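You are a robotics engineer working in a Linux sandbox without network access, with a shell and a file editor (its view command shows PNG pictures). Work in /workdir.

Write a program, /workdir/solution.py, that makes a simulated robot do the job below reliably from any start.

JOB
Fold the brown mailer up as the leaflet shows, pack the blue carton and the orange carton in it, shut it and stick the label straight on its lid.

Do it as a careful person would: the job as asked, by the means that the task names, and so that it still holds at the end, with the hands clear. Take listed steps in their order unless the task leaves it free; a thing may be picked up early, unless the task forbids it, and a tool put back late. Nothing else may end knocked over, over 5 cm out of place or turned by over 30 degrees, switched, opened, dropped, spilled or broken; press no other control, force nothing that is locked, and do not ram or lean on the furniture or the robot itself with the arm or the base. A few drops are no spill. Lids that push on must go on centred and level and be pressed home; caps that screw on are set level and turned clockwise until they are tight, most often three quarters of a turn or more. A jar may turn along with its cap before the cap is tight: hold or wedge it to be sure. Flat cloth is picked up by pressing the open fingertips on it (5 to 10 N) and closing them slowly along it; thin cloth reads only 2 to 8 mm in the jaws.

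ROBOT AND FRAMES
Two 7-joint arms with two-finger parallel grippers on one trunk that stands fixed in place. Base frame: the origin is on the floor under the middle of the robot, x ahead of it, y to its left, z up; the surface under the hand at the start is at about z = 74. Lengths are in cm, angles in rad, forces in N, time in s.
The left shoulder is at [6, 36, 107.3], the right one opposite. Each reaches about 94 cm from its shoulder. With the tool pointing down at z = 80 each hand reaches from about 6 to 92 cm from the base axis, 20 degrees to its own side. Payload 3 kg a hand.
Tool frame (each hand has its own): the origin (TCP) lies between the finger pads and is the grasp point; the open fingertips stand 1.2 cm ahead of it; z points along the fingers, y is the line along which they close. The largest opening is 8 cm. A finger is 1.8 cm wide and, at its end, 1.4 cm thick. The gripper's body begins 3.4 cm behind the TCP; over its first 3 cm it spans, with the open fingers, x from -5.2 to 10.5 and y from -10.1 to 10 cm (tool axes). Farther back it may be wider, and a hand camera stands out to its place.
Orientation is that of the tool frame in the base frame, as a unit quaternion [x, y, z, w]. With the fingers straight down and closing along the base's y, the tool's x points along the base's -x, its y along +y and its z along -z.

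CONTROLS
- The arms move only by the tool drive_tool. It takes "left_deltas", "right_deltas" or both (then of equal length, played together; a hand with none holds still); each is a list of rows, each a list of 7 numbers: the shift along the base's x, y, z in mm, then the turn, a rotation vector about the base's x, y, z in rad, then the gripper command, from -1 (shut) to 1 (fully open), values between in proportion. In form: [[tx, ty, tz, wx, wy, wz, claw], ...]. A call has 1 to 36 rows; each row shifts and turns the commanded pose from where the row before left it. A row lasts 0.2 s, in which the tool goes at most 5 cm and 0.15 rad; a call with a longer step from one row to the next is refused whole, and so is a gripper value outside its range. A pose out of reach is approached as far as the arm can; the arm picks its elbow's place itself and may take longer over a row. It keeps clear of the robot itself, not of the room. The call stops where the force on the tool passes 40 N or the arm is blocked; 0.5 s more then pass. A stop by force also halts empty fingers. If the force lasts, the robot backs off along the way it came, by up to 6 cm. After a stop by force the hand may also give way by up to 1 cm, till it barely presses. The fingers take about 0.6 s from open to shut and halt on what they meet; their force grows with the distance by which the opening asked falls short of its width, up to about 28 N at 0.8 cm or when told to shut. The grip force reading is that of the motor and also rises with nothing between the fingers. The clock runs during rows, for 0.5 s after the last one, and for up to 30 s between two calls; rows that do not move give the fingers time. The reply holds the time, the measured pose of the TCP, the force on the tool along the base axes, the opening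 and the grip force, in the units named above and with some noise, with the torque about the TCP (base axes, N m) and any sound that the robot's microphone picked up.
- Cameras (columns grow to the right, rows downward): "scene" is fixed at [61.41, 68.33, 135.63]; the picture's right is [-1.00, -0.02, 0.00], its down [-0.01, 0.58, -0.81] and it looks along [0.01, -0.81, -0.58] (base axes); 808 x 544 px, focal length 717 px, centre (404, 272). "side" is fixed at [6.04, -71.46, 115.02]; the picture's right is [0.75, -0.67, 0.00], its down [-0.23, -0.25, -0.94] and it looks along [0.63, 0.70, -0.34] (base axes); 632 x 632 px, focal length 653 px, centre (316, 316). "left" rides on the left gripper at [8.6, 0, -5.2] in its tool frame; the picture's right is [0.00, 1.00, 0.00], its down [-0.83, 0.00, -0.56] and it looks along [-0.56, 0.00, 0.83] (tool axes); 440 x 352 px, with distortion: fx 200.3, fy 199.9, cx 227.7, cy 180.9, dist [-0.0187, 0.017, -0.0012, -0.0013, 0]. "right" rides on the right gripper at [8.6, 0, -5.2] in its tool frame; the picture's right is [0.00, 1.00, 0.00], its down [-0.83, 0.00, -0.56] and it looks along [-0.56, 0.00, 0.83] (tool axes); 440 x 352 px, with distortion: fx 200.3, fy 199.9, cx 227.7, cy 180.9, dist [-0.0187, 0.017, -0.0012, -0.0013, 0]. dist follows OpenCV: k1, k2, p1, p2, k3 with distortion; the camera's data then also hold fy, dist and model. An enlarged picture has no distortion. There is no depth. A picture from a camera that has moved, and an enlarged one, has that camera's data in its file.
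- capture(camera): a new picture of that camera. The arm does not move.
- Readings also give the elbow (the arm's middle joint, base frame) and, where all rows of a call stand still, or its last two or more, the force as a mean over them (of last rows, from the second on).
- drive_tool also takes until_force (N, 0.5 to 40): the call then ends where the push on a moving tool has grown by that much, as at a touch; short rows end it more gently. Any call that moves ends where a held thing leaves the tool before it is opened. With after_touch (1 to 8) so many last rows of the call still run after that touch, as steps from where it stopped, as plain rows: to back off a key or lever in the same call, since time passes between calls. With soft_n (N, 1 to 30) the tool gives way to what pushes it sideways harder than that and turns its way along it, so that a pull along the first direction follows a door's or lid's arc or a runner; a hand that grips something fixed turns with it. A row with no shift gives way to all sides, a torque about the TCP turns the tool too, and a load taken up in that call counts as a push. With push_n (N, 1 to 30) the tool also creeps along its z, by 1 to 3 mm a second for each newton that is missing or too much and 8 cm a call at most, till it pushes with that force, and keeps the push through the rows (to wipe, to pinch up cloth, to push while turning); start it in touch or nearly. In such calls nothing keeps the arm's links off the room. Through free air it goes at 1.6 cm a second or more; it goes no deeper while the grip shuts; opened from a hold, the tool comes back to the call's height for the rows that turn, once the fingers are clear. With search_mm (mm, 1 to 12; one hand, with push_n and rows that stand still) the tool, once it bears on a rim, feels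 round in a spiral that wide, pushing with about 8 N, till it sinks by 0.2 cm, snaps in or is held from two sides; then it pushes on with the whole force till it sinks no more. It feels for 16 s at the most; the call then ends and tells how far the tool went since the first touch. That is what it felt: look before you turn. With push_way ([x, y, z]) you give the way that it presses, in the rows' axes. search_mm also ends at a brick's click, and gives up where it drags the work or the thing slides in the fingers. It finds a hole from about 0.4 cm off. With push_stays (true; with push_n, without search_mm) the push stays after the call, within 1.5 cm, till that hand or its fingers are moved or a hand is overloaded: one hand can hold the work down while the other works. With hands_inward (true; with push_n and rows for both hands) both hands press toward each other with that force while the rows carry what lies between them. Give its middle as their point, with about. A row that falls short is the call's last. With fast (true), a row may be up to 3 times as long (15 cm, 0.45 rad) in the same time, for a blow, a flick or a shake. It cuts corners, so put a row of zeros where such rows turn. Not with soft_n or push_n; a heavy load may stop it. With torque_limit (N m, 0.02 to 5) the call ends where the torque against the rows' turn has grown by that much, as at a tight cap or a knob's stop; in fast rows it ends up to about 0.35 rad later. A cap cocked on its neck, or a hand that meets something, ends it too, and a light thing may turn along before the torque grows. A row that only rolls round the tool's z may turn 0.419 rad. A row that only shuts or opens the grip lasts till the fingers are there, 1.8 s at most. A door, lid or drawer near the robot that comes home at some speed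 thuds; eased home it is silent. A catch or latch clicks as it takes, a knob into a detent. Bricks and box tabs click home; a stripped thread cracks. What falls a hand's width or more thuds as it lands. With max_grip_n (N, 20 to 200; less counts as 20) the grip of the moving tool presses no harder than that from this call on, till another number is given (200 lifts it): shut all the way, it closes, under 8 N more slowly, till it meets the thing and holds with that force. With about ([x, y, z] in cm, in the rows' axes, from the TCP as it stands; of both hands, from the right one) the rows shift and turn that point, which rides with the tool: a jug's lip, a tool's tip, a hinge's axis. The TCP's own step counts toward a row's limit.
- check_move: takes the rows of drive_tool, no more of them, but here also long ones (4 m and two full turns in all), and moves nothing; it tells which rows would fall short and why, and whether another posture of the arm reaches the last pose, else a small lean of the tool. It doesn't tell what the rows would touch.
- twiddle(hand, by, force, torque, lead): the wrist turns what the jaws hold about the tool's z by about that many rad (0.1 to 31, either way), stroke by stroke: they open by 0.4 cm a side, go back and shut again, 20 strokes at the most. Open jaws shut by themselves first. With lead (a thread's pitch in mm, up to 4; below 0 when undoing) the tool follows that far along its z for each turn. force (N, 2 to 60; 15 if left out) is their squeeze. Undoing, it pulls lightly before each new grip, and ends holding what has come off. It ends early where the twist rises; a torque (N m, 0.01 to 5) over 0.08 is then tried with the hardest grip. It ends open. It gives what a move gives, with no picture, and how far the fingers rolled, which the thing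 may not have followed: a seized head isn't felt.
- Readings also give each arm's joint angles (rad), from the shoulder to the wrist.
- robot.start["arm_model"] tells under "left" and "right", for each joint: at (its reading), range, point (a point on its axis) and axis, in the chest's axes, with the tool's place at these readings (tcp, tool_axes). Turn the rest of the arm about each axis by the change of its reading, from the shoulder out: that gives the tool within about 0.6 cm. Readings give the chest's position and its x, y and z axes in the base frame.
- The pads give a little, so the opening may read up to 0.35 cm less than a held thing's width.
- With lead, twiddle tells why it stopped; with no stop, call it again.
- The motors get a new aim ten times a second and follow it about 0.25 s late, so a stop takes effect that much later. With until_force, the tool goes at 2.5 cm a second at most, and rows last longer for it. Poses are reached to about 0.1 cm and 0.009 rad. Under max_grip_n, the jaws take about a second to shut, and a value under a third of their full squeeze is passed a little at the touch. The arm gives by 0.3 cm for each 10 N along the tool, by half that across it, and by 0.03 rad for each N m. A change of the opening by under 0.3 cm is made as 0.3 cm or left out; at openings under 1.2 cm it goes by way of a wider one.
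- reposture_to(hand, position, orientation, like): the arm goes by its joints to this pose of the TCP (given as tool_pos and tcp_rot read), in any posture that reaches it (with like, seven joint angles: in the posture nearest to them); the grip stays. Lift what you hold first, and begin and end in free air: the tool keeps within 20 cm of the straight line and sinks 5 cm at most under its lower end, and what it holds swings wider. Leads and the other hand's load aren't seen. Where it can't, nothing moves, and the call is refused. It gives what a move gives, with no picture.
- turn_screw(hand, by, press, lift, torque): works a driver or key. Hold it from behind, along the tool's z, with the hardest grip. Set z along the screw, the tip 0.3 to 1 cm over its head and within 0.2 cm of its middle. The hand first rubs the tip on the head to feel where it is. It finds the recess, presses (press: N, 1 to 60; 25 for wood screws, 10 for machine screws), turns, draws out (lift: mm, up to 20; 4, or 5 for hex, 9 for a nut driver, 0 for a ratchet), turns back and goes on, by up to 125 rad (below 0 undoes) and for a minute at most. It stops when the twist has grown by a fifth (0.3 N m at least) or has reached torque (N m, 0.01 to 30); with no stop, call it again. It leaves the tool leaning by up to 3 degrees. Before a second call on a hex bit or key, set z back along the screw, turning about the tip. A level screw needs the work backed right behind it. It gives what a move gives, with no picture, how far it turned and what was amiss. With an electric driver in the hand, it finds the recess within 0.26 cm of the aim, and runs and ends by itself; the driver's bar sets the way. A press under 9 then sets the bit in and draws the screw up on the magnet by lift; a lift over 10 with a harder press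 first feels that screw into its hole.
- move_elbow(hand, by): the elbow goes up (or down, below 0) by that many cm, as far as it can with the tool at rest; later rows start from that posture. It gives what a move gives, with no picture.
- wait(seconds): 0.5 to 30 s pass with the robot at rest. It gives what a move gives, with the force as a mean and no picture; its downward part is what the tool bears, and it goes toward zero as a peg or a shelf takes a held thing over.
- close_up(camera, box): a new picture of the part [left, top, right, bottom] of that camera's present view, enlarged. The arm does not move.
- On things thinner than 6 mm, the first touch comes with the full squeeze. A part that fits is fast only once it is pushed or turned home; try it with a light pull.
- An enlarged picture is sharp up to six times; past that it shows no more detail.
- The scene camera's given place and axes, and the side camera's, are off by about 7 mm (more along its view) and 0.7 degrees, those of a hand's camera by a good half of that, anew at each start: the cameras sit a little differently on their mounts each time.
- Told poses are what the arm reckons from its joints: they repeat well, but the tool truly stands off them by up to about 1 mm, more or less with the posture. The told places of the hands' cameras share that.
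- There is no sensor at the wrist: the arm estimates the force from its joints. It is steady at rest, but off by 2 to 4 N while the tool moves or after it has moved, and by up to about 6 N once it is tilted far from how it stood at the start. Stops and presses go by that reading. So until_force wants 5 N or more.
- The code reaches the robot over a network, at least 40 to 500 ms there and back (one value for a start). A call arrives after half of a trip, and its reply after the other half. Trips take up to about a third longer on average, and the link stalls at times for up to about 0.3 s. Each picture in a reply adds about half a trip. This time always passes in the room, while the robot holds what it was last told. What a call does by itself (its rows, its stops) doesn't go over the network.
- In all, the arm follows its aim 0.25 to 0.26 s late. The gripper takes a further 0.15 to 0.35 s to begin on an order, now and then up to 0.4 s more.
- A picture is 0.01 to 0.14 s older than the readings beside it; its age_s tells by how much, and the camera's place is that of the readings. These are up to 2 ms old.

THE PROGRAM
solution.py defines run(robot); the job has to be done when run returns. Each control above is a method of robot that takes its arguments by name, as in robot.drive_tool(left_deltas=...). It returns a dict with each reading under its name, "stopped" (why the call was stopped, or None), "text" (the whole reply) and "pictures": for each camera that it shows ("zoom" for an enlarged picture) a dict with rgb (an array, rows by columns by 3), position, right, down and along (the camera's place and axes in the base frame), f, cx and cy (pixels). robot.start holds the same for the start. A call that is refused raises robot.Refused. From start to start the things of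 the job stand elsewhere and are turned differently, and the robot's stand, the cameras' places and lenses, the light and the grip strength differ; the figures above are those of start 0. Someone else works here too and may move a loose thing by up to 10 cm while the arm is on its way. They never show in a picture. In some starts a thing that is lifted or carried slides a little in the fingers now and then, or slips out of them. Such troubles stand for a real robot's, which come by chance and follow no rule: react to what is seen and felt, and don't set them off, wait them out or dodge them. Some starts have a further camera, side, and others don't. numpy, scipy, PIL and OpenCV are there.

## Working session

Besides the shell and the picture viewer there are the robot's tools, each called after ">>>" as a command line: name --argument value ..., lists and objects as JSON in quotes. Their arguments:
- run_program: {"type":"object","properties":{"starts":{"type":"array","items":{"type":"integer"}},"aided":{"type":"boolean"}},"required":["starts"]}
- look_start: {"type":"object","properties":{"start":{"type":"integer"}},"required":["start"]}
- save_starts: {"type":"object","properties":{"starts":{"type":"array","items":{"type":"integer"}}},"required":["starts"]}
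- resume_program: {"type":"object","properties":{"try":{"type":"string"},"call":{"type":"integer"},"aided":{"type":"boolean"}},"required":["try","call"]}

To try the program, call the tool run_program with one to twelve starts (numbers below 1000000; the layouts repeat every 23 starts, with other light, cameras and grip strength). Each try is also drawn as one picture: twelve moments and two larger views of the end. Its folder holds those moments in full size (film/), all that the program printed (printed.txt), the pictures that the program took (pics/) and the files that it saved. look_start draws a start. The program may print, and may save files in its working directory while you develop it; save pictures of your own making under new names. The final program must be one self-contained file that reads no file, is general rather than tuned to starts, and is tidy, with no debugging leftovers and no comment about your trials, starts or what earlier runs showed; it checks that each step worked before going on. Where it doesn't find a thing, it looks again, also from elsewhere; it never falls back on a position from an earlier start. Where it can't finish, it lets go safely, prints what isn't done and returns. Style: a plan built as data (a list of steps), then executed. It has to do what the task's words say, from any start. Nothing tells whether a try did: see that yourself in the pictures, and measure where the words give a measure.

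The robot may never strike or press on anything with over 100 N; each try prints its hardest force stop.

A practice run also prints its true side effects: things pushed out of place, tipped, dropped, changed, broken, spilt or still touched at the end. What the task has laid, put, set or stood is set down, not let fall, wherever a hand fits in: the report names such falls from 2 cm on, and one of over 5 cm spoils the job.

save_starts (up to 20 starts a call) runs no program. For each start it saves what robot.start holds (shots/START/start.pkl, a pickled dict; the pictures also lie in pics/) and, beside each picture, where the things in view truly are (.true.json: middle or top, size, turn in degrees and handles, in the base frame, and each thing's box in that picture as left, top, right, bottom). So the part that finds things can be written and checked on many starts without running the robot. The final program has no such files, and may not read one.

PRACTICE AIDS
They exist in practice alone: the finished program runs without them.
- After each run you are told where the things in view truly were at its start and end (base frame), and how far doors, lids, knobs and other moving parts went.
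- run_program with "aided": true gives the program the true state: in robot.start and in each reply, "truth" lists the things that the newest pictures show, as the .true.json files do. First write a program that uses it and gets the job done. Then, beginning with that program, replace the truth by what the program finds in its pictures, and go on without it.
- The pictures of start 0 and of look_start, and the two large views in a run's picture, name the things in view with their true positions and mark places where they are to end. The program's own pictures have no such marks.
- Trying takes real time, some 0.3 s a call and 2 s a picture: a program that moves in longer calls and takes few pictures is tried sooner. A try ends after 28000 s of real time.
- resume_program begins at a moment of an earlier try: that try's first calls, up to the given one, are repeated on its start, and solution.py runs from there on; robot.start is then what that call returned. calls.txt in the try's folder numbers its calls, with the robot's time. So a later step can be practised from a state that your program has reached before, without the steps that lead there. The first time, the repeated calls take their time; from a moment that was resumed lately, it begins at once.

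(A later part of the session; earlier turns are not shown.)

>>> run_program --starts '[277,278,279,280,281,282,283,284,285,286,287,297]' --aided true

```text
start 277: the program ran to its end; ended at 748 s after 335 calls; force stops 0; side effects: none; picture: runs/085_start277/film.png
truly, at the start (base frame, cm): brown mailer middle [58.5, 5.5, 74.1], turned -61.0 degrees; blue carton middle [60.8, -22.2, 75.1], turned 29.0 degrees; brown mailer inside top [58.8, 5.7, 74.3], turned -61.0 degrees; orange carton middle [73.6, -24.1, 75.1], turned 130.0 degrees; label middle [70.2, 33.8, 81.5], turned -70.0 degrees; brown mailer left back ear middle [60.2, 18.8, 74.1], turned to 0.0 degrees (shut 90.0, open 0.0); brown mailer left lid wing middle [67.9, 21.7, 74.1], turned to 0.0 degrees (shut 90.0, open 0.0); label feeder middle [74.4, 35.4, 77.7], turned -70.0 degrees; brown mailer left inner wall middle [50.1, 20.8, 74.1], turned to 0.0 degrees (shut 90.0, open 0.0); brown mailer left wall top middle [51.5, 18.2, 74.1], turned to 0.0 degrees (shut 90.0, open 0.0); brown mailer left outer wall middle [52.9, 15.6, 74.1], turned to -0.0 degrees (shut 90.0, open 0.0); brown mailer back wall middle [65.5, 9.4, 74.1], turned to -0.0 degrees (shut 90.0, open 0.0); brown mailer lid middle [72.5, 13.2, 74.1], turned to -0.0 degrees (shut 90.0, open 0.0); brown mailer left front ear middle [46.3, 11.2, 74.1], turned to -0.0 degrees (shut 90.0, open 0.0); brown mailer tuck flap middle [79.0, 16.8, 74.1], turned to -0.0 degrees (shut 90.0, open 0.0); brown mailer right front ear middle [56.8, -7.8, 74.1], turned to -0.0 degrees (shut 90.0, open 0.0)
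truly, at the end (base frame, cm): brown mailer middle [57.3, 1.9, 74.1], turned -91.0 degrees; blue carton middle [57.5, 6.4, 75.4], turned -91.0 degrees; brown mailer inside top [57.7, 1.9, 74.3], turned -91.0 degrees; orange carton middle [57.6, -0.6, 75.4], turned 89.0 degrees; label middle [57.2, -1.1, 79.4], turned -90.0 degrees; brown mailer left wall top middle [57.4, 10.5, 79.5], turned to 89.0 degrees (shut 90.0, open 0.0); brown mailer right wall top middle [57.2, -6.6, 79.5], turned to 89.7 degrees (shut 90.0, open 0.0); label feeder middle [74.4, 35.4, 77.7], turned -70.0 degrees; brown mailer left back ear middle [60.4, 10.4, 76.6], turned to 89.5 degrees (shut 90.0, open 0.0); brown mailer right back ear middle [60.2, -6.6, 76.6], turned to 89.5 degrees (shut 90.0, open 0.0); brown mailer left outer wall middle [57.4, 10.8, 76.8], turned to 89.5 degrees (shut 90.0, open 0.0); brown mailer right outer wall middle [57.2, -6.9, 76.8], turned to 89.5 degrees (shut 90.0, open 0.0); brown mailer left lid wing middle [57.4, 9.7, 77.3], turned to 88.8 degrees (shut 90.0, open 0.0); brown mailer left inner wall middle [57.4, 10.1, 76.9], turned to 90.3 degrees (shut 90.0, open 0.0); brown mailer right lid wing middle [57.3, -5.8, 77.3], turned to 88.8 degrees (shut 90.0, open 0.0); brown mailer right inner wall middle [57.2, -6.2, 76.9], turned to 89.5 degrees (shut 90.0, open 0.0)
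truly, parts that move: brown mailer left back ear turns from 90 (shut) to 0 (open) degrees: 0 at the start, -42.5 to 150.8 on the way, 89.5 at the end; brown mailer left lid wing turns from 90 (shut) to 0 (open) degrees: 0 at the start, 0 to 151.8 on the way, 88.8 at the end; brown mailer left inner wall turns from 90 (shut) to 0 (open) degrees: 0 at the start, 0 to 99.6 on the way, 90.3 at the end; brown mailer left wall top turns from 90 (shut) to 0 (open) degrees: 0 at the start, -0.5 to 98.4 on the way, 89 at the end; brown mailer left outer wall turns from 90 (shut) to 0 (open) degrees: -0 at the start, -0 to 90.5 on the way, 89.5 at the end; brown mailer back wall turns from 90 (shut) to 0 (open) degrees: -0 at the start, -0 to 151.9 on the way, 91 at the end; brown mailer lid turns from 90 (shut) to 0 (open) degrees: -0 at the start, -19.1 to 91.5 on the way, 91.5 at the end; brown mailer left front ear turns from 90 (shut) to 0 (open) degrees: -0 at the start, -27.9 to 149.5 on the way, 89.5 at the end
END

start 278: the program ran to its end; ended at 712 s after 349 calls; force stops 0; side effects: none; picture: runs/085_start278/film.png
truly, at the start (base frame, cm): brown mailer middle [58.9, -1.4, 74.1], turned -84.0 degrees; blue carton middle [77.7, -18.1, 75.1], turned 65.0 degrees; brown mailer inside top [59.3, -1.3, 74.3], turned -84.0 degrees; orange carton middle [58.6, -36.1, 75.1], turned 85.0 degrees; label middle [63.8, 31.1, 81.5], turned -115.0 degrees; brown mailer left inner wall middle [57.0, 16.0, 74.1], turned to 0.0 degrees (shut 90.0, open 0.0); brown mailer left wall top middle [57.3, 13.1, 74.1], turned to 0.0 degrees (shut 90.0, open 0.0); label feeder middle [67.9, 29.2, 77.7], turned -115.0 degrees; brown mailer left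 outer wall middle [57.6, 10.1, 74.1], turned to -0.0 degrees (shut 90.0, open 0.0); brown mailer left front ear middle [49.8, 8.6, 74.1], turned to -0.0 degrees (shut 90.0, open 0.0); brown mailer left back ear middle [65.5, 10.3, 74.1], turned to 0.0 degrees (shut 90.0, open 0.0); brown mailer left lid wing middle [73.8, 10.0, 74.1], turned to 0.0 degrees (shut 90.0, open 0.0); brown mailer right inner wall middle [60.7, -18.7, 74.1], turned to 0.0 degrees (shut 90.0, open 0.0); brown mailer right front ear middle [52.2, -13.0, 74.1], turned to -0.0 degrees (shut 90.0, open 0.0); brown mailer front wall middle [50.9, -2.2, 74.1], turned to 0.0 degrees (shut 90.0, open 0.0); brown mailer right wall top middle [60.4, -15.8, 74.1], turned to 0.0 degrees (shut 90.0, open 0.0)
truly, at the end (base frame, cm): brown mailer middle [57.2, -5.0, 74.1], turned -91.0 degrees; blue carton middle [57.4, -0.7, 75.4], turned 89.0 degrees; brown mailer inside top [57.6, -5.0, 74.3], turned -91.0 degrees; orange carton middle [57.4, -7.5, 75.4], turned 88.0 degrees; label middle [57.1, -8.0, 79.4], turned -91.0 degrees; label feeder middle [67.9, 29.2, 77.7], turned -115.0 degrees; brown mailer left wall top middle [57.2, 3.5, 79.5], turned to 90.2 degrees (shut 90.0, open 0.0); brown mailer right wall top middle [57.1, -13.5, 79.4], turned to 90.6 degrees (shut 90.0, open 0.0); brown mailer left back ear middle [60.2, 3.5, 76.6], turned to 89.5 degrees (shut 90.0, open 0.0); brown mailer right back ear middle [60.1, -13.6, 76.6], turned to 89.5 degrees (shut 90.0, open 0.0); brown mailer left outer wall middle [57.2, 3.8, 76.8], turned to 89.5 degrees (shut 90.0, open 0.0); brown mailer right outer wall middle [57.1, -13.9, 76.8], turned to 89.5 degrees (shut 90.0, open 0.0); brown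 mailer left lid wing middle [57.3, 2.7, 77.3], turned to 88.8 degrees (shut 90.0, open 0.0); brown mailer left inner wall middle [57.2, 3.1, 76.8], turned to 89.1 degrees (shut 90.0, open 0.0); brown mailer right lid wing middle [57.1, -12.8, 77.3], turned to 88.8 degrees (shut 90.0, open 0.0); brown mailer right inner wall middle [57.1, -13.2, 76.8], turned to 88.6 degrees (shut 90.0, open 0.0)
truly, parts that move: brown mailer left inner wall turns from 90 (shut) to 0 (open) degrees: 0 at the start, 0 to 98.7 on the way, 89.1 at the end; brown mailer left wall top turns from 90 (shut) to 0 (open) degrees: 0 at the start, -0.7 to 98.7 on the way, 90.2 at the end; brown mailer left outer wall turns from 90 (shut) to 0 (open) degrees: -0 at the start, -0 to 90.5 on the way, 89.5 at the end; brown mailer left front ear turns from 90 (shut) to 0 (open) degrees: -0 at the start, -27.9 to 150.3 on the way, 89.5 at the end; brown mailer left back ear turns from 90 (shut) to 0 (open) degrees: 0 at the start, -44 to 150 on the way, 89.5 at the end; brown mailer left lid wing turns from 90 (shut) to 0 (open) degrees: 0 at the start, 0 to 153.5 on the way, 88.8 at the end; brown mailer right inner wall turns from 90 (shut) to 0 (open) degrees: 0 at the start, 0 to 98.2 on the way, 88.6 at the end; brown mailer right front ear turns from 90 (shut) to 0 (open) degrees: -0 at the start, -27.9 to 146.2 on the way, 89.5 at the end
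END

start 279: the program ran to its end; ended at 730 s after 346 calls; force stops 0; side effects: none; picture: runs/085_start279/film.png
truly, at the start (base frame, cm): brown mailer middle [64.2, 0.5, 74.1], turned 61.0 degrees; blue carton middle [71.0, -18.9, 75.1], turned -33.0 degrees; brown mailer inside top [63.8, 0.7, 74.3], turned 61.0 degrees; orange carton middle [74.5, -32.8, 75.1], turned 35.0 degrees; label middle [79.2, 35.7, 81.5], turned -124.0 degrees; brown mailer left inner wall middle [55.7, -14.7, 74.1], turned to 0.0 degrees (shut 90.0, open 0.0); brown mailer right lid wing middle [54.8, 16.7, 74.1], turned to 0.0 degrees (shut 90.0, open 0.0); brown mailer left wall top middle [57.1, -12.1, 74.1], turned to 0.0 degrees (shut 90.0, open 0.0); brown mailer left front ear middle [65.8, -12.8, 74.1], turned to -0.0 degrees (shut 90.0, open 0.0); brown mailer right back ear middle [62.5, 13.8, 74.1], turned to 0.0 degrees (shut 90.0, open 0.0); brown mailer left outer wall middle [58.5, -9.5, 74.1], turned to -0.0 degrees (shut 90.0, open 0.0); brown mailer right inner wall middle [72.7, 15.7, 74.1], turned to 0.0 degrees (shut 90.0, open 0.0); brown mailer right wall top middle [71.2, 13.2, 74.1], turned to 0.0 degrees (shut 90.0, open 0.0); brown mailer right outer wall middle [69.8, 10.5, 74.1], turned to -0.0 degrees (shut 90.0, open 0.0); brown mailer lid middle [50.2, 8.3, 74.1], turned to -0.0 degrees (shut 90.0, open 0.0); label feeder middle [83.0, 33.2, 77.7], turned -124.0 degrees
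truly, at the end (base frame, cm): brown mailer middle [56.8, 8.0, 74.1], turned -90.0 degrees; blue carton middle [57.1, 12.0, 75.4], turned -91.0 degrees; brown mailer inside top [57.2, 8.0, 74.3], turned -90.0 degrees; orange carton middle [57.2, 5.4, 75.4], turned -90.0 degrees; label middle [56.9, 4.9, 79.4], turned -90.0 degrees; brown mailer left wall top middle [56.9, 16.5, 79.5], turned to 89.8 degrees (shut 90.0, open 0.0); brown mailer right wall top middle [56.8, -0.5, 79.5], turned to 89.8 degrees (shut 90.0, open 0.0); brown mailer left back ear middle [59.9, 16.5, 76.6], turned to 89.5 degrees (shut 90.0, open 0.0); brown mailer right back ear middle [59.8, -0.5, 76.6], turned to 89.5 degrees (shut 90.0, open 0.0); brown mailer left outer wall middle [56.9, 16.9, 76.8], turned to 89.5 degrees (shut 90.0, open 0.0); brown mailer right outer wall middle [56.8, -0.9, 76.8], turned to 89.5 degrees (shut 90.0, open 0.0); brown mailer left lid wing middle [56.9, 15.7, 77.3], turned to 88.8 degrees (shut 90.0, open 0.0); brown mailer left inner wall middle [56.9, 16.1, 76.9], turned to 89.4 degrees (shut 90.0, open 0.0); brown mailer right lid wing middle [56.8, 0.3, 77.3], turned to 88.8 degrees (shut 90.0, open 0.0); brown mailer right inner wall middle [56.8, -0.1, 76.9], turned to 89.4 degrees (shut 90.0, open 0.0); brown mailer left front ear middle [53.8, 16.5, 76.7], turned to 89.5 degrees (shut 90.0, open 0.0)
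truly, parts that move: brown mailer left inner wall turns from 90 (shut) to 0 (open) degrees: 0 at the start, 0 to 99.1 on the way, 89.4 at the end; brown mailer right lid wing turns from 90 (shut) to 0 (open) degrees: 0 at the start, -10.7 to 154 on the way, 88.8 at the end; brown mailer left wall top turns from 90 (shut) to 0 (open) degrees: 0 at the start, -0.6 to 97.9 on the way, 89.8 at the end; brown mailer left front ear turns from 90 (shut) to 0 (open) degrees: -0 at the start, -35.3 to 145.7 on the way, 89.5 at the end; brown mailer right back ear turns from 90 (shut) to 0 (open) degrees: 0 at the start, -27.8 to 150.4 on the way, 89.5 at the end; brown mailer left outer wall turns from 90 (shut) to 0 (open) degrees: -0 at the start, -0.3 to 90.5 on the way, 89.5 at the end; brown mailer right inner wall turns from 90 (shut) to 0 (open) degrees: 0 at the start, 0 to 100 on the way, 89.4 at the end; brown mailer right wall top turns from 90 (shut) to 0 (open) degrees: 0 at the start, -0.4 to 98.4 on the way, 89.8 at the end
END

start 280: the program ran to its end; ended at 858 s after 397 calls; force stops 2, the hardest at 40 N; side effects: none; picture: runs/085_start280/film.png
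truly, at the start (base frame, cm): brown mailer middle [63.9, -4.0, 74.1], turned 173.0 degrees; blue carton middle [71.9, -36.9, 75.1], turned -72.0 degrees; brown mailer inside top [63.8, -4.4, 74.3], turned 173.0 degrees; orange carton middle [55.6, -39.4, 75.1], turned -176.0 degrees; label middle [74.3, 19.5, 81.5], turned -61.0 degrees; brown mailer right lid wing middle [52.4, -18.8, 74.1], turned to 0.0 degrees (shut 90.0, open 0.0); brown mailer tuck flap middle [61.0, -27.3, 74.1], turned to -0.0 degrees (shut 90.0, open 0.0); brown mailer lid middle [61.9, -19.9, 74.1], turned to -0.0 degrees (shut 90.0, open 0.0); brown mailer right back ear middle [52.1, -10.6, 74.1], turned to 0.0 degrees (shut 90.0, open 0.0); brown mailer front wall middle [64.8, 3.9, 74.1], turned to 0.0 degrees (shut 90.0, open 0.0); label feeder middle [78.3, 21.7, 77.7], turned -61.0 degrees; brown mailer right front ear middle [54.1, 5.1, 74.1], turned to -0.0 degrees (shut 90.0, open 0.0); brown mailer left front ear middle [75.6, 2.5, 74.1], turned to -0.0 degrees (shut 90.0, open 0.0); brown mailer back wall middle [62.9, -12.0, 74.1], turned to -0.0 degrees (shut 90.0, open 0.0); brown mailer left lid wing middle [71.4, -21.1, 74.1], turned to 0.0 degrees (shut 90.0, open 0.0); brown mailer right outer wall middle [52.4, -2.6, 74.1], turned to -0.0 degrees (shut 90.0, open 0.0)
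truly, at the end (base frame, cm): brown mailer middle [56.9, -5.1, 74.1], turned -90.0 degrees; blue carton middle [57.4, -1.1, 75.4], turned -91.0 degrees; label middle [57.9, -8.3, 79.4], turned -89.0 degrees; brown mailer left wall top middle [56.9, 3.5, 79.5], turned to 89.6 degrees (shut 90.0, open 0.0); brown mailer right wall top middle [56.9, -13.6, 79.5], turned to 90.0 degrees (shut 90.0, open 0.0); label feeder middle [78.3, 21.7, 77.7], turned -61.0 degrees; brown mailer right back ear middle [59.9, -13.6, 76.6], turned to 89.5 degrees (shut 90.0, open 0.0); brown mailer left outer wall middle [56.9, 3.8, 76.8], turned to 89.5 degrees (shut 90.0, open 0.0); brown mailer right outer wall middle [56.9, -13.9, 76.8], turned to 89.5 degrees (shut 90.0, open 0.0); brown mailer left lid wing middle [56.9, 2.7, 77.3], turned to 88.8 degrees (shut 90.0, open 0.0); brown mailer left inner wall middle [56.9, 3.1, 76.9], turned to 89.6 degrees (shut 90.0, open 0.0); brown mailer right lid wing middle [56.9, -12.8, 77.3], turned to 88.8 degrees (shut 90.0, open 0.0); brown mailer right inner wall middle [56.9, -13.2, 76.9], turned to 89.3 degrees (shut 90.0, open 0.0); brown mailer right front ear middle [53.8, -13.6, 76.7], turned to 89.5 degrees (shut 90.0, open 0.0); brown mailer lid middle [56.9, -5.1, 79.2], turned to 91.5 degrees (shut 90.0, open 0.0); brown mailer back wall middle [62.2, -5.1, 76.8], turned to 91.0 degrees (shut 90.0, open 0.0)
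truly, parts that move: brown mailer right lid wing turns from 90 (shut) to 0 (open) degrees: 0 at the start, -10.8 to 155.9 on the way, 88.8 at the end; brown mailer tuck flap turns from 90 (shut) to 0 (open) degrees: -0 at the start, -0 to 102.8 on the way, 88 at the end; brown mailer lid turns from 90 (shut) to 0 (open) degrees: -0 at the start, -20.9 to 91.5 on the way, 91.5 at the end; brown mailer right back ear turns from 90 (shut) to 0 (open) degrees: 0 at the start, -43.6 to 149.8 on the way, 89.5 at the end; brown mailer front wall turns from 90 (shut) to 0 (open) degrees: 0 at the start, 0 to 146.6 on the way, 89.4 at the end; brown mailer right front ear turns from 90 (shut) to 0 (open) degrees: -0 at the start, -27.9 to 144 on the way, 89.5 at the end; brown mailer left front ear turns from 90 (shut) to 0 (open) degrees: -0 at the start, -27.9 to 147.8 on the way, 89.5 at the end; brown mailer back wall turns from 90 (shut) to 0 (open) degrees: -0 at the start, -0.8 to 152.1 on the way, 91 at the end
END

start 281: the program ran to its end; ended at 697 s after 325 calls; force stops 0; side effects: none; picture: runs/085_start281/film.png
truly, at the start (base frame, cm): brown mailer middle [61.5, -18.7, 74.1], turned -90.0 degrees; blue carton middle [87.7, -40.8, 75.1], turned -156.0 degrees; brown mailer inside top [61.9, -18.7, 74.3], turned -90.0 degrees; orange carton middle [70.3, -44.8, 75.1], turned -93.0 degrees; label middle [59.9, 14.6, 81.5], turned -105.0 degrees; label feeder middle [64.3, 13.4, 77.7], turned -105.0 degrees; brown mailer left inner wall middle [61.3, -1.3, 74.1], turned to 0.0 degrees (shut 90.0, open 0.0); brown mailer left wall top middle [61.4, -4.2, 74.1], turned to 0.0 degrees (shut 90.0, open 0.0); brown mailer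 left outer wall middle [61.4, -7.2, 74.1], turned to -0.0 degrees (shut 90.0, open 0.0); brown mailer left back ear middle [69.3, -7.8, 74.1], turned to 0.0 degrees (shut 90.0, open 0.0); brown mailer left front ear middle [53.5, -7.9, 74.1], turned to -0.0 degrees (shut 90.0, open 0.0); brown mailer left lid wing middle [77.4, -9.0, 74.1], turned to 0.0 degrees (shut 90.0, open 0.0); brown mailer right front ear middle [53.6, -29.6, 74.1], turned to -0.0 degrees (shut 90.0, open 0.0); brown mailer back wall middle [69.5, -18.6, 74.1], turned to -0.0 degrees (shut 90.0, open 0.0); brown mailer front wall middle [53.4, -18.7, 74.1], turned to 0.0 degrees (shut 90.0, open 0.0); brown mailer right inner wall middle [61.6, -36.1, 74.1], turned to 0.0 degrees (shut 90.0, open 0.0)
truly, at the end (base frame, cm): brown mailer middle [57.0, -4.7, 74.1], turned -90.0 degrees; blue carton middle [57.2, -0.7, 75.4], turned 90.0 degrees; brown mailer inside top [57.4, -4.7, 74.3], turned -90.0 degrees; orange carton middle [57.3, -7.2, 75.4], turned -90.0 degrees; label middle [59.9, 14.6, 81.5], turned -105.0 degrees; brown mailer left lid wing middle [60.8, 3.2, 84.9], turned to 83.6 degrees (shut 90.0, open 0.0); brown mailer tuck flap middle [63.0, -4.7, 92.2], turned to -0.0 degrees (shut 90.0, open 0.0); brown mailer right lid wing middle [60.8, -12.6, 84.9], turned to 85.3 degrees (shut 90.0, open 0.0); label feeder middle [64.3, 13.4, 77.7], turned -105.0 degrees; brown mailer lid middle [62.7, -4.7, 84.7], turned to -2.0 degrees (shut 90.0, open 0.0); brown mailer left wall top middle [57.0, 3.8, 79.5], turned to 90.3 degrees (shut 90.0, open 0.0); brown mailer right wall top middle [57.0, -13.2, 79.5], turned to 90.5 degrees (shut 90.0, open 0.0); brown mailer left back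 ear middle [60.0, 3.8, 76.7], turned to 89.5 degrees (shut 90.0, open 0.0); brown mailer left outer wall middle [57.0, 4.2, 76.8], turned to 89.5 degrees (shut 90.0, open 0.0); brown mailer right back ear middle [60.0, -13.2, 76.7], turned to 89.5 degrees (shut 90.0, open 0.0); brown mailer right outer wall middle [57.0, -13.6, 76.8], turned to 89.5 degrees (shut 90.0, open 0.0)
truly, parts that move: brown mailer left inner wall turns from 90 (shut) to 0 (open) degrees: 0 at the start, 0 to 99.8 on the way, 88.9 at the end; brown mailer left wall top turns from 90 (shut) to 0 (open) degrees: 0 at the start, -0.5 to 98.2 on the way, 90.3 at the end; brown mailer left outer wall turns from 90 (shut) to 0 (open) degrees: -0 at the start, -0 to 90.6 on the way, 89.5 at the end; brown mailer left back ear turns from 90 (shut) to 0 (open) degrees: 0 at the start, -43.8 to 150.5 on the way, 89.5 at the end; brown mailer left front ear turns from 90 (shut) to 0 (open) degrees: -0 at the start, -47.8 to 147.1 on the way, 89.5 at the end; brown mailer left lid wing turns from 90 (shut) to 0 (open) degrees: 0 at the start, 0 to 151.4 on the way, 83.6 at the end; brown mailer right front ear turns from 90 (shut) to 0 (open) degrees: -0 at the start, -47.8 to 145.6 on the way, 89.5 at the end; brown mailer back wall turns from 90 (shut) to 0 (open) degrees: -0 at the start, -0 to 152.2 on the way, 89.4 at the end
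GAVE UP draw the mailer to the middle the mailer does not look as it should

start 282: the program ran to its end; ended at 794 s after 349 calls; force stops 0; side effects: none; picture: runs/085_start282/film.png
truly, at the start (base frame, cm): brown mailer middle [64.8, -10.6, 74.1], turned -123.0 degrees; blue carton middle [91.1, -35.6, 75.1], turned 12.0 degrees; brown mailer inside top [65.2, -10.9, 74.3], turned -123.0 degrees; orange carton middle [68.2, -38.1, 75.1], turned 36.0 degrees; label middle [71.3, 21.8, 81.5], turned -62.0 degrees; brown mailer left front ear middle [64.1, 2.8, 74.1], turned to -0.0 degrees (shut 90.0, open 0.0); brown mailer left wall top middle [72.7, 1.5, 74.1], turned to 0.0 degrees (shut 90.0, open 0.0); brown mailer left inner wall middle [74.3, 4.0, 74.1], turned to 0.0 degrees (shut 90.0, open 0.0); brown mailer left outer wall middle [71.1, -1.0, 74.1], turned to -0.0 degrees (shut 90.0, open 0.0); brown mailer front wall middle [58.1, -6.3, 74.1], turned to 0.0 degrees (shut 90.0, open 0.0); label feeder middle [75.3, 23.9, 77.7], turned -62.0 degrees; brown mailer left back ear middle [77.4, -5.8, 74.1], turned to 0.0 degrees (shut 90.0, open 0.0); brown mailer right inner wall middle [55.4, -25.3, 74.1], turned to 0.0 degrees (shut 90.0, open 0.0); brown mailer right front ear middle [52.3, -15.5, 74.1], turned to -0.0 degrees (shut 90.0, open 0.0); brown mailer right wall top middle [57.0, -22.8, 74.1], turned to 0.0 degrees (shut 90.0, open 0.0); brown mailer back wall middle [71.6, -15.0, 74.1], turned to -0.0 degrees (shut 90.0, open 0.0)
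truly, at the end (base frame, cm): brown mailer middle [56.7, -5.0, 74.1], turned -90.0 degrees; blue carton middle [57.1, -1.0, 75.4], turned -91.0 degrees; brown mailer inside top [57.1, -5.0, 74.3], turned -90.0 degrees; orange carton middle [57.0, -7.6, 75.4], turned 90.0 degrees; label middle [56.8, -8.2, 79.4], turned -90.0 degrees; label feeder middle [75.3, 23.9, 77.7], turned -62.0 degrees; brown mailer left wall top middle [56.7, 3.5, 79.5], turned to 90.0 degrees (shut 90.0, open 0.0); brown mailer right wall top middle [56.6, -13.5, 79.5], turned to 90.1 degrees (shut 90.0, open 0.0); brown mailer left back ear middle [59.7, 3.5, 76.6], turned to 89.5 degrees (shut 90.0, open 0.0); brown mailer right back ear middle [59.6, -13.5, 76.6], turned to 89.5 degrees (shut 90.0, open 0.0); brown mailer left outer wall middle [56.7, 3.9, 76.8], turned to 89.5 degrees (shut 90.0, open 0.0); brown mailer right outer wall middle [56.6, -13.8, 76.8], turned to 89.5 degrees (shut 90.0, open 0.0); brown mailer left lid wing middle [56.8, 2.8, 77.3], turned to 88.8 degrees (shut 90.0, open 0.0); brown mailer left inner wall middle [56.7, 3.2, 76.9], turned to 89.3 degrees (shut 90.0, open 0.0); brown mailer right lid wing middle [56.6, -12.7, 77.3], turned to 88.8 degrees (shut 90.0, open 0.0); brown mailer right inner wall middle [56.6, -13.1, 76.8], turned to 89.1 degrees (shut 90.0, open 0.0)
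truly, parts that move: brown mailer left front ear turns from 90 (shut) to 0 (open) degrees: -0 at the start, -29.4 to 150.7 on the way, 89.5 at the end; brown mailer left wall top turns from 90 (shut) to 0 (open) degrees: 0 at the start, -0.6 to 99.1 on the way, 90 at the end; brown mailer left inner wall turns from 90 (shut) to 0 (open) degrees: 0 at the start, 0 to 98 on the way, 89.3 at the end; brown mailer left outer wall turns from 90 (shut) to 0 (open) degrees: -0 at the start, -0 to 90.5 on the way, 89.5 at the end; brown mailer front wall turns from 90 (shut) to 0 (open) degrees: 0 at the start, -0.4 to 147.2 on the way, 89.4 at the end; brown mailer left back ear turns from 90 (shut) to 0 (open) degrees: 0 at the start, -28.3 to 151.3 on the way, 89.5 at the end; brown mailer right inner wall turns from 90 (shut) to 0 (open) degrees: 0 at the start, 0 to 99.4 on the way, 89.1 at the end; brown mailer right front ear turns from 90 (shut) to 0 (open) degrees: -0 at the start, -29.4 to 146.9 on the way, 89.5 at the end
END

start 283: the program ran to its end; ended at 777 s after 337 calls; force stops 0; side effects: none; picture: runs/085_start283/film.png
truly, at the start (base frame, cm): brown mailer middle [57.1, -19.0, 74.1], turned -47.0 degrees; blue carton middle [76.6, -35.7, 75.1], turned 106.0 degrees; brown mailer inside top [57.4, -18.7, 74.3], turned -47.0 degrees; orange carton middle [77.6, -45.3, 75.1], turned 121.0 degrees; label middle [79.9, 20.9, 81.5], turned -65.0 degrees; brown mailer left lid wing middle [62.4, -1.0, 74.1], turned to 0.0 degrees (shut 90.0, open 0.0); brown mailer left back ear middle [55.5, -5.6, 74.1], turned to 0.0 degrees (shut 90.0, open 0.0); brown mailer tuck flap middle [74.3, -3.1, 74.1], turned to -0.0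 degrees (shut 90.0, open 0.0); brown mailer lid middle [68.8, -8.2, 74.1], turned to -0.0 degrees (shut 90.0, open 0.0); label feeder middle [84.0, 22.8, 77.7], turned -65.0 degrees; brown mailer left inner wall middle [45.3, -6.1, 74.1], turned to 0.0 degrees (shut 90.0, open 0.0); brown mailer left wall top middle [47.3, -8.3, 74.1], turned to 0.0 degrees (shut 90.0, open 0.0); brown mailer left outer wall middle [49.3, -10.5, 74.1], turned to -0.0 degrees (shut 90.0, open 0.0); brown mailer back wall middle [63.0, -13.5, 74.1], turned to -0.0 degrees (shut 90.0, open 0.0); brown mailer front wall middle [51.2, -24.4, 74.1], turned to 0.0 degrees (shut 90.0, open 0.0); brown mailer right front ear middle [58.6, -32.3, 74.1], turned to -0.0 degrees (shut 90.0, open 0.0)
truly, at the end (base frame, cm): brown mailer middle [57.5, -5.1, 74.1], turned -90.0 degrees; blue carton middle [57.8, -1.2, 75.4], turned 89.0 degrees; brown mailer inside top [57.9, -5.1, 74.3], turned -90.0 degrees; orange carton middle [57.8, -7.8, 75.4], turned 89.0 degrees; label middle [56.8, -8.2, 79.4], turned -91.0 degrees; brown mailer left wall top middle [57.6, 3.4, 79.5], turned to 89.8 degrees (shut 90.0, open 0.0); brown mailer right wall top middle [57.5, -13.6, 79.5], turned to 89.9 degrees (shut 90.0, open 0.0); brown mailer right back ear middle [60.5, -13.6, 76.6], turned to 89.5 degrees (shut 90.0, open 0.0); brown mailer left back ear middle [60.6, 3.4, 76.6], turned to 89.5 degrees (shut 90.0, open 0.0); brown mailer left outer wall middle [57.6, 3.7, 76.8], turned to 89.5 degrees (shut 90.0, open 0.0); brown mailer right outer wall middle [57.5, -14.0, 76.8], turned to 89.5 degrees (shut 90.0, open 0.0); brown mailer left lid wing middle [57.6, 2.6, 77.3], turned to 88.8 degrees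 (shut 90.0, open 0.0); brown mailer right lid wing middle [57.5, -12.9, 77.3], turned to 88.8 degrees (shut 90.0, open 0.0); brown mailer left inner wall middle [57.6, 3.0, 76.9], turned to 89.5 degrees (shut 90.0, open 0.0); brown mailer right inner wall middle [57.5, -13.3, 76.9], turned to 89.3 degrees (shut 90.0, open 0.0); brown mailer left front ear middle [54.5, 3.4, 76.7], turned to 89.5 degrees (shut 90.0, open 0.0)
truly, parts that move: brown mailer left lid wing turns from 90 (shut) to 0 (open) degrees: 0 at the start, 0 to 152.3 on the way, 88.8 at the end; brown mailer left back ear turns from 90 (shut) to 0 (open) degrees: 0 at the start, -36.9 to 149.7 on the way, 89.5 at the end; brown mailer tuck flap turns from 90 (shut) to 0 (open) degrees: -0 at the start, -0 to 102.7 on the way, 88 at the end; brown mailer lid turns from 90 (shut) to 0 (open) degrees: -0 at the start, -19.9 to 91.5 on the way, 91.5 at the end; brown mailer left inner wall turns from 90 (shut) to 0 (open) degrees: 0 at the start, 0 to 99.9 on the way, 89.5 at the end; brown mailer left wall top turns from 90 (shut) to 0 (open) degrees: 0 at the start, -0.6 to 98.9 on the way, 89.8 at the end; brown mailer left outer wall turns from 90 (shut) to 0 (open) degrees: -0 at the start, -0.1 to 90.5 on the way, 89.5 at the end; brown mailer back wall turns from 90 (shut) to 0 (open) degrees: -0 at the start, -0 to 150.5 on the way, 91 at the end
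END

start 284: the program ran to its end; ended at 693 s after 334 calls; force stops 0; side effects: none; picture: runs/085_start284/film.png
truly, at the start (base frame, cm): brown mailer middle [67.8, -12.3, 74.1], turned -3.0 degrees; blue carton middle [68.2, -36.1, 75.1], turned -136.0 degrees; brown mailer inside top [67.8, -11.9, 74.3], turned -3.0 degrees; orange carton middle [57.6, -34.2, 75.1], turned 10.0 degrees; label middle [72.6, 34.2, 81.5], turned -109.0 degrees; brown mailer left lid wing middle [58.9, 4.1, 74.1], turned to 0.0 degrees (shut 90.0, open 0.0); brown mailer tuck flap middle [68.9, 11.1, 74.1], turned to -0.0 degrees (shut 90.0, open 0.0); brown mailer lid middle [68.5, 3.6, 74.1], turned to -0.0 degrees (shut 90.0, open 0.0); brown mailer left back ear middle [57.3, -3.9, 74.1], turned to 0.0 degrees (shut 90.0, open 0.0); brown mailer back wall middle [68.2, -4.3, 74.1], turned to -0.0 degrees (shut 90.0, open 0.0); brown mailer left wall top middle [53.3, -11.7, 74.1], turned to -0.0 degrees (shut 90.0, open 0.0); brown mailer left inner wall middle [50.4, -11.5, 74.1], turned to -0.0 degrees (shut 90.0, open 0.0); brown mailer left outer wall middle [56.3, -11.8, 74.1], turned to -0.0 degrees (shut 90.0, open 0.0); brown mailer right lid wing middle [78.1, 3.2, 74.1], turned to 0.0 degrees (shut 90.0, open 0.0); label feeder middle [76.9, 32.7, 77.7], turned -109.0 degrees; brown mailer left front ear middle [56.6, -19.7, 74.1], turned to -0.0 degrees (shut 90.0, open 0.0)
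truly, at the end (base frame, cm): brown mailer middle [55.6, 2.0, 74.1], turned -90.0 degrees; blue carton middle [55.8, 6.1, 75.4], turned 89.0 degrees; brown mailer inside top [56.0, 2.0, 74.3], turned -90.0 degrees; orange carton middle [55.5, -0.5, 75.4], turned -90.0 degrees; label middle [55.0, -1.0, 79.4], turned -91.0 degrees; brown mailer right wall top middle [55.6, -6.6, 79.5], turned to 89.6 degrees (shut 90.0, open 0.0); label feeder middle [76.9, 32.7, 77.7], turned -109.0 degrees; brown mailer left wall top middle [55.6, 10.5, 79.5], turned to 89.3 degrees (shut 90.0, open 0.0); brown mailer right back ear middle [58.6, -6.6, 76.6], turned to 89.5 degrees (shut 90.0, open 0.0); brown mailer left back ear middle [58.6, 10.5, 76.6], turned to 89.5 degrees (shut 90.0, open 0.0); brown mailer right outer wall middle [55.6, -6.9, 76.8], turned to 89.5 degrees (shut 90.0, open 0.0); brown mailer left outer wall middle [55.6, 10.8, 76.8], turned to 89.5 degrees (shut 90.0, open 0.0); brown mailer right lid wing middle [55.7, -5.8, 77.3], turned to 88.8 degrees (shut 90.0, open 0.0); brown mailer right inner wall middle [55.6, -6.2, 76.9], turned to 89.6 degrees (shut 90.0, open 0.0); brown mailer left lid wing middle [55.7, 9.7, 77.3], turned to 88.8 degrees (shut 90.0, open 0.0); brown mailer left inner wall middle [55.6, 10.1, 76.9], turned to 89.9 degrees (shut 90.0, open 0.0)
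truly, parts that move: brown mailer left lid wing turns from 90 (shut) to 0 (open) degrees: 0 at the start, 0 to 149.8 on the way, 88.8 at the end; brown mailer tuck flap turns from 90 (shut) to 0 (open) degrees: -0 at the start, -0 to 102.4 on the way, 88 at the end; brown mailer lid turns from 90 (shut) to 0 (open) degrees: -0 at the start, -20.4 to 91.5 on the way, 91.5 at the end; brown mailer left back ear turns from 90 (shut) to 0 (open) degrees: 0 at the start, -42.5 to 149.8 on the way, 89.5 at the end; brown mailer back wall turns from 90 (shut) to 0 (open) degrees: -0 at the start, -0.3 to 151.9 on the way, 91 at the end; brown mailer left wall top turns from 90 (shut) to 0 (open) degrees: -0 at the start, -0.5 to 97.9 on the way, 89.3 at the end; brown mailer left inner wall turns from 90 (shut) to 0 (open) degrees: -0 at the start, -0 to 99.8 on the way, 89.9 at the end; brown mailer left outer wall turns from 90 (shut) to 0 (open) degrees: -0 at the start, -0 to 90.5 on the way, 89.5 at the end
END

start 285: the program ran to its end; ended at 744 s after 359 calls; force stops 0; side effects: none; picture: runs/085_start285/film.png
truly, at the start (base frame, cm): brown mailer middle [67.0, -21.6, 74.1], turned 40.0 degrees; blue carton middle [61.9, -47.2, 75.1], turned -39.0 degrees; brown mailer inside top [66.7, -21.3, 74.3], turned 40.0 degrees; orange carton middle [77.8, -40.6, 75.1], turned 12.0 degrees; label middle [69.1, 9.8, 81.5], turned -121.0 degrees; brown mailer tuck flap middle [52.0, -3.5, 74.1], turned to -0.0 degrees (shut 90.0, open 0.0); brown mailer left inner wall middle [53.6, -32.7, 74.1], turned to 0.0 degrees (shut 90.0, open 0.0); brown mailer right lid wing middle [64.1, -3.1, 74.1], turned to 0.0 degrees (shut 90.0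, open 0.0); brown mailer lid middle [56.8, -9.3, 74.1], turned to -0.0 degrees (shut 90.0, open 0.0); brown mailer left wall top middle [55.8, -30.9, 74.1], turned to 0.0 degrees (shut 90.0, open 0.0); label feeder middle [73.0, 7.5, 77.7], turned -121.0 degrees; brown mailer left front ear middle [63.7, -34.6, 74.1], turned to -0.0 degrees (shut 90.0, open 0.0); brown mailer left lid wing middle [49.3, -15.4, 74.1], turned to 0.0 degrees (shut 90.0, open 0.0); brown mailer left outer wall middle [58.1, -29.0, 74.1], turned to -0.0 degrees (shut 90.0, open 0.0); brown mailer back wall middle [61.8, -15.4, 74.1], turned to -0.0 degrees (shut 90.0, open 0.0); brown mailer right back ear middle [70.3, -8.6, 74.1], turned to 0.0 degrees (shut 90.0, open 0.0)
truly, at the end (base frame, cm): brown mailer middle [56.7, -9.0, 74.1], turned -90.0 degrees; blue carton middle [57.3, -5.0, 75.4], turned -91.0 degrees; brown mailer inside top [57.1, -9.0, 74.3], turned -90.0 degrees; orange carton middle [57.1, -11.7, 75.4], turned 90.0 degrees; label middle [57.0, -12.3, 79.4], turned -90.0 degrees; label feeder middle [73.0, 7.5, 77.7], turned -121.0 degrees; brown mailer left wall top middle [56.7, -0.5, 79.5], turned to 90.3 degrees (shut 90.0, open 0.0); brown mailer right wall top middle [56.6, -17.5, 79.4], turned to 90.6 degrees (shut 90.0, open 0.0); brown mailer left back ear middle [59.7, -0.5, 76.6], turned to 89.5 degrees (shut 90.0, open 0.0); brown mailer right back ear middle [59.6, -17.6, 76.6], turned to 89.5 degrees (shut 90.0, open 0.0); brown mailer left outer wall middle [56.7, -0.2, 76.8], turned to 89.5 degrees (shut 90.0, open 0.0); brown mailer right outer wall middle [56.6, -17.9, 76.8], turned to 89.5 degrees (shut 90.0, open 0.0); brown mailer left lid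 wing middle [56.8, -1.3, 77.3], turned to 88.8 degrees (shut 90.0, open 0.0); brown mailer left inner wall middle [56.7, -0.9, 76.8], turned to 88.9 degrees (shut 90.0, open 0.0); brown mailer right lid wing middle [56.7, -16.8, 77.3], turned to 88.8 degrees (shut 90.0, open 0.0); brown mailer right inner wall middle [56.6, -17.2, 76.8], turned to 88.6 degrees (shut 90.0, open 0.0)
truly, parts that move: brown mailer tuck flap turns from 90 (shut) to 0 (open) degrees: -0 at the start, -0 to 102.8 on the way, 88 at the end; brown mailer left inner wall turns from 90 (shut) to 0 (open) degrees: 0 at the start, -0.8 to 98.7 on the way, 88.9 at the end; brown mailer right lid wing turns from 90 (shut) to 0 (open) degrees: 0 at the start, -11.5 to 152.4 on the way, 88.8 at the end; brown mailer lid turns from 90 (shut) to 0 (open) degrees: -0 at the start, -21.2 to 91.5 on the way, 91.5 at the end; brown mailer left wall top turns from 90 (shut) to 0 (open) degrees: 0 at the start, -0.8 to 99.1 on the way, 90.3 at the end; brown mailer left front ear turns from 90 (shut) to 0 (open) degrees: -0 at the start, -30.4 to 146.9 on the way, 89.5 at the end; brown mailer left lid wing turns from 90 (shut) to 0 (open) degrees: 0 at the start, 0 to 154.6 on the way, 88.8 at the end; brown mailer left outer wall turns from 90 (shut) to 0 (open) degrees: -0 at the start, -0.2 to 90.6 on the way, 89.5 at the end
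END

start 286: the program ran to its end; ended at 770 s after 322 calls; force stops 0; side effects: none; picture: runs/085_start286/film.png
truly, at the start (base frame, cm): brown mailer middle [65.1, 1.3, 74.1], turned 53.0 degrees; blue carton middle [61.7, -25.5, 75.1], turned 168.0 degrees; brown mailer inside top [64.8, 1.5, 74.3], turned 53.0 degrees; orange carton middle [75.8, -23.2, 75.1], turned -102.0 degrees; label middle [85.3, 29.4, 81.5], turned -62.0 degrees; brown mailer left inner wall middle [54.7, -12.7, 74.1], turned to 0.0 degrees (shut 90.0, open 0.0); brown mailer left wall top middle [56.5, -10.3, 74.1], turned to 0.0 degrees (shut 90.0, open 0.0); brown mailer left front ear middle [65.0, -12.1, 74.1], turned to -0.0 degrees (shut 90.0, open 0.0); brown mailer left outer wall middle [58.3, -7.9, 74.1], turned to -0.0 degrees (shut 90.0, open 0.0); brown mailer left back ear middle [52.3, -2.7, 74.1], turned to 0.0 degrees (shut 90.0, open 0.0); brown mailer front wall middle [71.6, -3.5, 74.1], turned to 0.0 degrees (shut 90.0, open 0.0); brown mailer lid middle [52.3, 10.8, 74.1], turned to -0.0 degrees (shut 90.0, open 0.0); brown mailer tuck flap middle [46.3, 15.3, 74.1], turned to -0.0 degrees (shut 90.0, open 0.0); brown mailer right lid wing middle [58.0, 18.6, 74.1], turned to 0.0 degrees (shut 90.0, open 0.0); brown mailer back wall middle [58.7, 6.1, 74.1], turned to -0.0 degrees (shut 90.0, open 0.0); brown mailer left lid wing middle [46.5, 3.2, 74.1], turned to 0.0 degrees (shut 90.0, open 0.0)
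truly, at the end (base frame, cm): brown mailer middle [58.8, 10.1, 74.1], turned -90.0 degrees; blue carton middle [59.3, 14.0, 75.4], turned 90.0 degrees; brown mailer inside top [59.2, 10.1, 74.3], turned -90.0 degrees; orange carton middle [59.5, 7.4, 75.4], turned -91.0 degrees; label middle [58.5, 7.0, 79.4], turned -91.0 degrees; brown mailer left wall top middle [58.9, 18.6, 79.5], turned to 90.2 degrees (shut 90.0, open 0.0); brown mailer right wall top middle [58.7, 1.6, 79.5], turned to 90.1 degrees (shut 90.0, open 0.0); brown mailer left outer wall middle [58.9, 18.9, 76.8], turned to 89.5 degrees (shut 90.0, open 0.0); brown mailer left back ear middle [61.9, 18.6, 76.6], turned to 89.5 degrees (shut 90.0, open 0.0); brown mailer right back ear middle [61.7, 1.5, 76.6], turned to 89.5 degrees (shut 90.0, open 0.0); brown mailer right outer wall middle [58.7, 1.2, 76.8], turned to 89.5 degrees (shut 90.0, open 0.0); brown mailer left lid wing middle [58.9, 17.8, 77.3], turned to 88.8 degrees (shut 90.0, open 0.0); brown mailer left inner wall middle [58.9, 18.2, 76.8], turned to 89.1 degrees (shut 90.0, open 0.0); brown mailer right lid wing middle [58.8, 2.3, 77.3], turned to 88.8 degrees (shut 90.0, open 0.0); brown mailer right inner wall middle [58.7, 1.9, 76.8], turned to 89.1 degrees (shut 90.0, open 0.0); brown mailer left front ear middle [55.8, 18.6, 76.7], turned to 89.5 degrees (shut 90.0, open 0.0)
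truly, parts that move: brown mailer left inner wall turns from 90 (shut) to 0 (open) degrees: 0 at the start, -0.5 to 99.2 on the way, 89.1 at the end; brown mailer left wall top turns from 90 (shut) to 0 (open) degrees: 0 at the start, -0.6 to 98.3 on the way, 90.2 at the end; brown mailer left front ear turns from 90 (shut) to 0 (open) degrees: -0 at the start, -67.2 to 146.7 on the way, 89.5 at the end; brown mailer left outer wall turns from 90 (shut) to 0 (open) degrees: -0 at the start, -1.1 to 90.5 on the way, 89.5 at the end; brown mailer left back ear turns from 90 (shut) to 0 (open) degrees: 0 at the start, -38.2 to 150.6 on the way, 89.5 at the end; brown mailer front wall turns from 90 (shut) to 0 (open) degrees: 0 at the start, -1 to 157.6 on the way, 89.4 at the end; brown mailer lid turns from 90 (shut) to 0 (open) degrees: -0 at the start, -20.4 to 91.5 on the way, 91.5 at the end; brown mailer tuck flap turns from 90 (shut) to 0 (open) degrees: -0 at the start, -0 to 102.7 on the way, 88 at the end
END

start 287: the program ran to its end; ended at 870 s after 365 calls; force stops 1, the hardest at 40 N; side effects: none; picture: runs/085_start287/film.png
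truly, at the start (base frame, cm): brown mailer middle [60.6, 5.9, 74.1], turned 175.0 degrees; blue carton middle [70.0, -29.7, 75.1], turned 98.0 degrees; brown mailer inside top [60.6, 5.5, 74.3], turned 175.0 degrees; orange carton middle [69.1, -42.1, 75.1], turned -95.0 degrees; label middle [71.6, 24.4, 81.5], turned -100.0 degrees; brown mailer right front ear middle [50.6, 14.9, 74.1], turned to -0.0 degrees (shut 90.0, open 0.0); brown mailer front wall middle [61.4, 13.9, 74.1], turned to 0.0 degrees (shut 90.0, open 0.0); brown mailer tuck flap middle [58.4, -17.4, 74.1], turned to -0.0 degrees (shut 90.0, open 0.0); label feeder middle [76.1, 23.6, 77.7], turned -100.0 degrees; brown mailer right outer wall middle [49.2, 7.0, 74.1], turned to -0.0 degrees (shut 90.0, open 0.0); brown mailer right wall top middle [46.2, 7.3, 74.1], turned to -0.0 degrees (shut 90.0, open 0.0); brown mailer left front ear middle [72.2, 12.8, 74.1], turned to -0.0 degrees (shut 90.0, open 0.0); brown mailer lid middle [59.1, -9.9, 74.1], turned to -0.0 degrees (shut 90.0, open 0.0); brown mailer right inner wall middle [43.3, 7.6, 74.1], turned to -0.0 degrees (shut 90.0, open 0.0); brown mailer right lid wing middle [49.5, -9.1, 74.1], turned to 0.0 degrees (shut 90.0, open 0.0); brown mailer left lid wing middle [68.7, -10.9, 74.1], turned to 0.0 degrees (shut 90.0, open 0.0)
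truly, at the end (base frame, cm): brown mailer middle [56.4, -5.1, 74.1], turned -90.0 degrees; blue carton middle [56.8, -1.2, 75.4], turned 89.0 degrees; orange carton middle [56.7, -7.8, 75.4], turned -90.0 degrees; label middle [56.2, -8.2, 79.4], turned -90.0 degrees; label feeder middle [76.0, 23.6, 77.7], turned -100.0 degrees; brown mailer left wall top middle [56.5, 3.4, 79.5], turned to 89.9 degrees (shut 90.0, open 0.0); brown mailer right wall top middle [56.4, -13.6, 79.5], turned to 89.9 degrees (shut 90.0, open 0.0); brown mailer left outer wall middle [56.5, 3.7, 76.8], turned to 89.5 degrees (shut 90.0, open 0.0); brown mailer right outer wall middle [56.4, -14.0, 76.8], turned to 89.5 degrees (shut 90.0, open 0.0); brown mailer left lid wing middle [56.5, 2.6, 77.3], turned to 88.8 degrees (shut 90.0, open 0.0); brown mailer left inner wall middle [56.5, 3.0, 76.9], turned to 89.3 degrees (shut 90.0, open 0.0); brown mailer right lid wing middle [56.4, -12.8, 77.3], turned to 88.8 degrees (shut 90.0, open 0.0); brown mailer right inner wall middle [56.4, -13.2, 76.9], turned to 89.3 degrees (shut 90.0, open 0.0); brown mailer left front ear middle [53.4, 3.4, 76.7], turned to 89.5 degrees (shut 90.0, open 0.0); brown mailer right front ear middle [53.3, -13.6, 76.7], turned to 89.5 degrees (shut 90.0, open 0.0); brown mailer lid middle [56.5, -5.1, 79.2], turned to 91.5 degrees (shut 90.0, open 0.0)
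truly, parts that move: brown mailer right front ear turns from 90 (shut) to 0 (open) degrees: -0 at the start, -27.9 to 153.7 on the way, 89.5 at the end; brown mailer front wall turns from 90 (shut) to 0 (open) degrees: 0 at the start, -0.2 to 146.8 on the way, 89.3 at the end; brown mailer tuck flap turns from 90 (shut) to 0 (open) degrees: -0 at the start, -0 to 102.8 on the way, 88 at the end; brown mailer right outer wall turns from 90 (shut) to 0 (open) degrees: -0 at the start, -0.4 to 90.6 on the way, 89.5 at the end; brown mailer right wall top turns from 90 (shut) to 0 (open) degrees: -0 at the start, -0.8 to 99.4 on the way, 89.9 at the end; brown mailer left front ear turns from 90 (shut) to 0 (open) degrees: -0 at the start, -27.9 to 151.5 on the way, 89.5 at the end; brown mailer lid turns from 90 (shut) to 0 (open) degrees: -0 at the start, -20.5 to 91.5 on the way, 91.5 at the end; brown mailer right inner wall turns from 90 (shut) to 0 (open) degrees: -0 at the start, -0.6 to 102.2 on the way, 89.3 at the end
END

start 297: the program ran to its end; ended at 438 s after 199 calls; force stops 1, the hardest at 40 N; side effects: none; picture: runs/085_start297/film.png
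truly, at the start (base frame, cm): brown mailer middle [63.8, -27.7, 74.1], turned -18.0 degrees; blue carton middle [66.2, -44.7, 75.1], turned 90.0 degrees; brown mailer inside top [63.9, -27.3, 74.3], turned -18.0 degrees; orange carton middle [78.2, -45.1, 75.1], turned -164.0 degrees; label middle [71.6, 23.8, 81.5], turned -76.0 degrees; brown mailer tuck flap middle [71.1, -5.4, 74.1], turned to -0.0 degrees (shut 90.0, open 0.0); brown mailer left lid wing middle [59.6, -9.4, 74.1], turned to 0.0 degrees (shut 90.0, open 0.0); brown mailer lid middle [68.7, -12.5, 74.1], turned to -0.0 degrees (shut 90.0, open 0.0); brown mailer left front ear middle [51.0, -31.8, 74.1], turned to -0.0 degrees (shut 90.0, open 0.0); brown mailer front wall middle [61.3, -35.3, 74.1], turned to 0.0 degrees (shut 90.0, open 0.0); brown mailer right lid wing middle [77.9, -15.4, 74.1], turned to 0.0 degrees (shut 90.0, open 0.0); brown mailer left back ear middle [55.9, -16.8, 74.1], turned to 0.0 degrees (shut 90.0, open 0.0); brown mailer back wall middle [66.3, -20.0, 74.1], turned to -0.0 degrees (shut 90.0, open 0.0); label feeder middle [76.1, 24.8, 77.7], turned -76.0 degrees; brown mailer left outer wall middle [52.9, -24.1, 74.1], turned to -0.0 degrees (shut 90.0, open 0.0); brown mailer left wall top middle [50.0, -23.2, 74.1], turned to -0.0 degrees (shut 90.0, open 0.0)
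truly, at the end (base frame, cm): brown mailer middle [55.7, -7.3, 74.2], turned -88.0 degrees; blue carton middle [66.2, -44.7, 75.1], turned 90.0 degrees; brown mailer inside top [56.1, -7.3, 74.3], turned -88.0 degrees; orange carton middle [78.2, -45.1, 75.1], turned -164.0 degrees; label middle [71.6, 23.8, 81.5], turned -76.0 degrees; brown mailer left lid wing middle [63.3, 2.6, 84.5], turned to 0.1 degrees (shut 90.0, open 0.0); brown mailer right lid wing middle [63.6, -16.6, 84.6], turned to 9.0 degrees (shut 90.0, open 0.0); brown mailer right inner wall middle [56.3, -24.7, 74.2], turned to 0.4 degrees (shut 90.0, open 0.0); brown mailer left inner wall middle [55.1, 10.1, 74.2], turned to 0.3 degrees (shut 90.0, open 0.0); label feeder middle [76.1, 24.8, 77.7], turned -76.0 degrees; brown mailer right wall top middle [56.2, -21.8, 74.2], turned to -0.4 degrees (shut 90.0, open 0.0); brown mailer right back ear middle [59.7, -15.8, 77.2], turned to 87.4 degrees (shut 90.0, open 0.0); brown mailer left back ear middle [59.1, 1.4, 77.2], turned to 88.0 degrees (shut 90.0, open 0.0); brown mailer left wall top middle [55.2, 7.2, 74.2], turned to -0.4 degrees (shut 90.0, open 0.0); brown mailer tuck flap middle [65.3, -6.9, 91.7], turned to 0.1 degrees (shut 90.0, open 0.0); brown mailer right outer wall middle [56.1, -18.8, 74.2], turned to -0.0 degrees (shut 90.0, open 0.0)
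truly, parts that move: brown mailer tuck flap turns from 90 (shut) to 0 (open) degrees: -0 at the start, -0 to 0.1 on the way, 0.1 at the end; brown mailer left lid wing turns from 90 (shut) to 0 (open) degrees: 0 at the start, 0 to 1.4 on the way, 0.1 at the end; brown mailer lid turns from 90 (shut) to 0 (open) degrees: -0 at the start, -0 to 9.5 on the way, 0.4 at the end; brown mailer left front ear turns from 90 (shut) to 0 (open) degrees: -0 at the start, -32.8 to 105.1 on the way, 58.5 at the end; brown mailer front wall turns from 90 (shut) to 0 (open) degrees: 0 at the start, 0 to 148.1 on the way, 79 at the end; brown mailer right lid wing turns from 90 (shut) to 0 (open) degrees: 0 at the start, 0 to 25.3 on the way, 9 at the end; brown mailer left back ear turns from 90 (shut) to 0 (open) degrees: 0 at the start, -32.5 to 148.6 on the way, 88 at the end; brown mailer back wall turns from 90 (shut) to 0 (open) degrees: -0 at the start, -0.1 to 149.4 on the way, 76.1 at the end
GAVE UP fold the left ears in every try has failed
```

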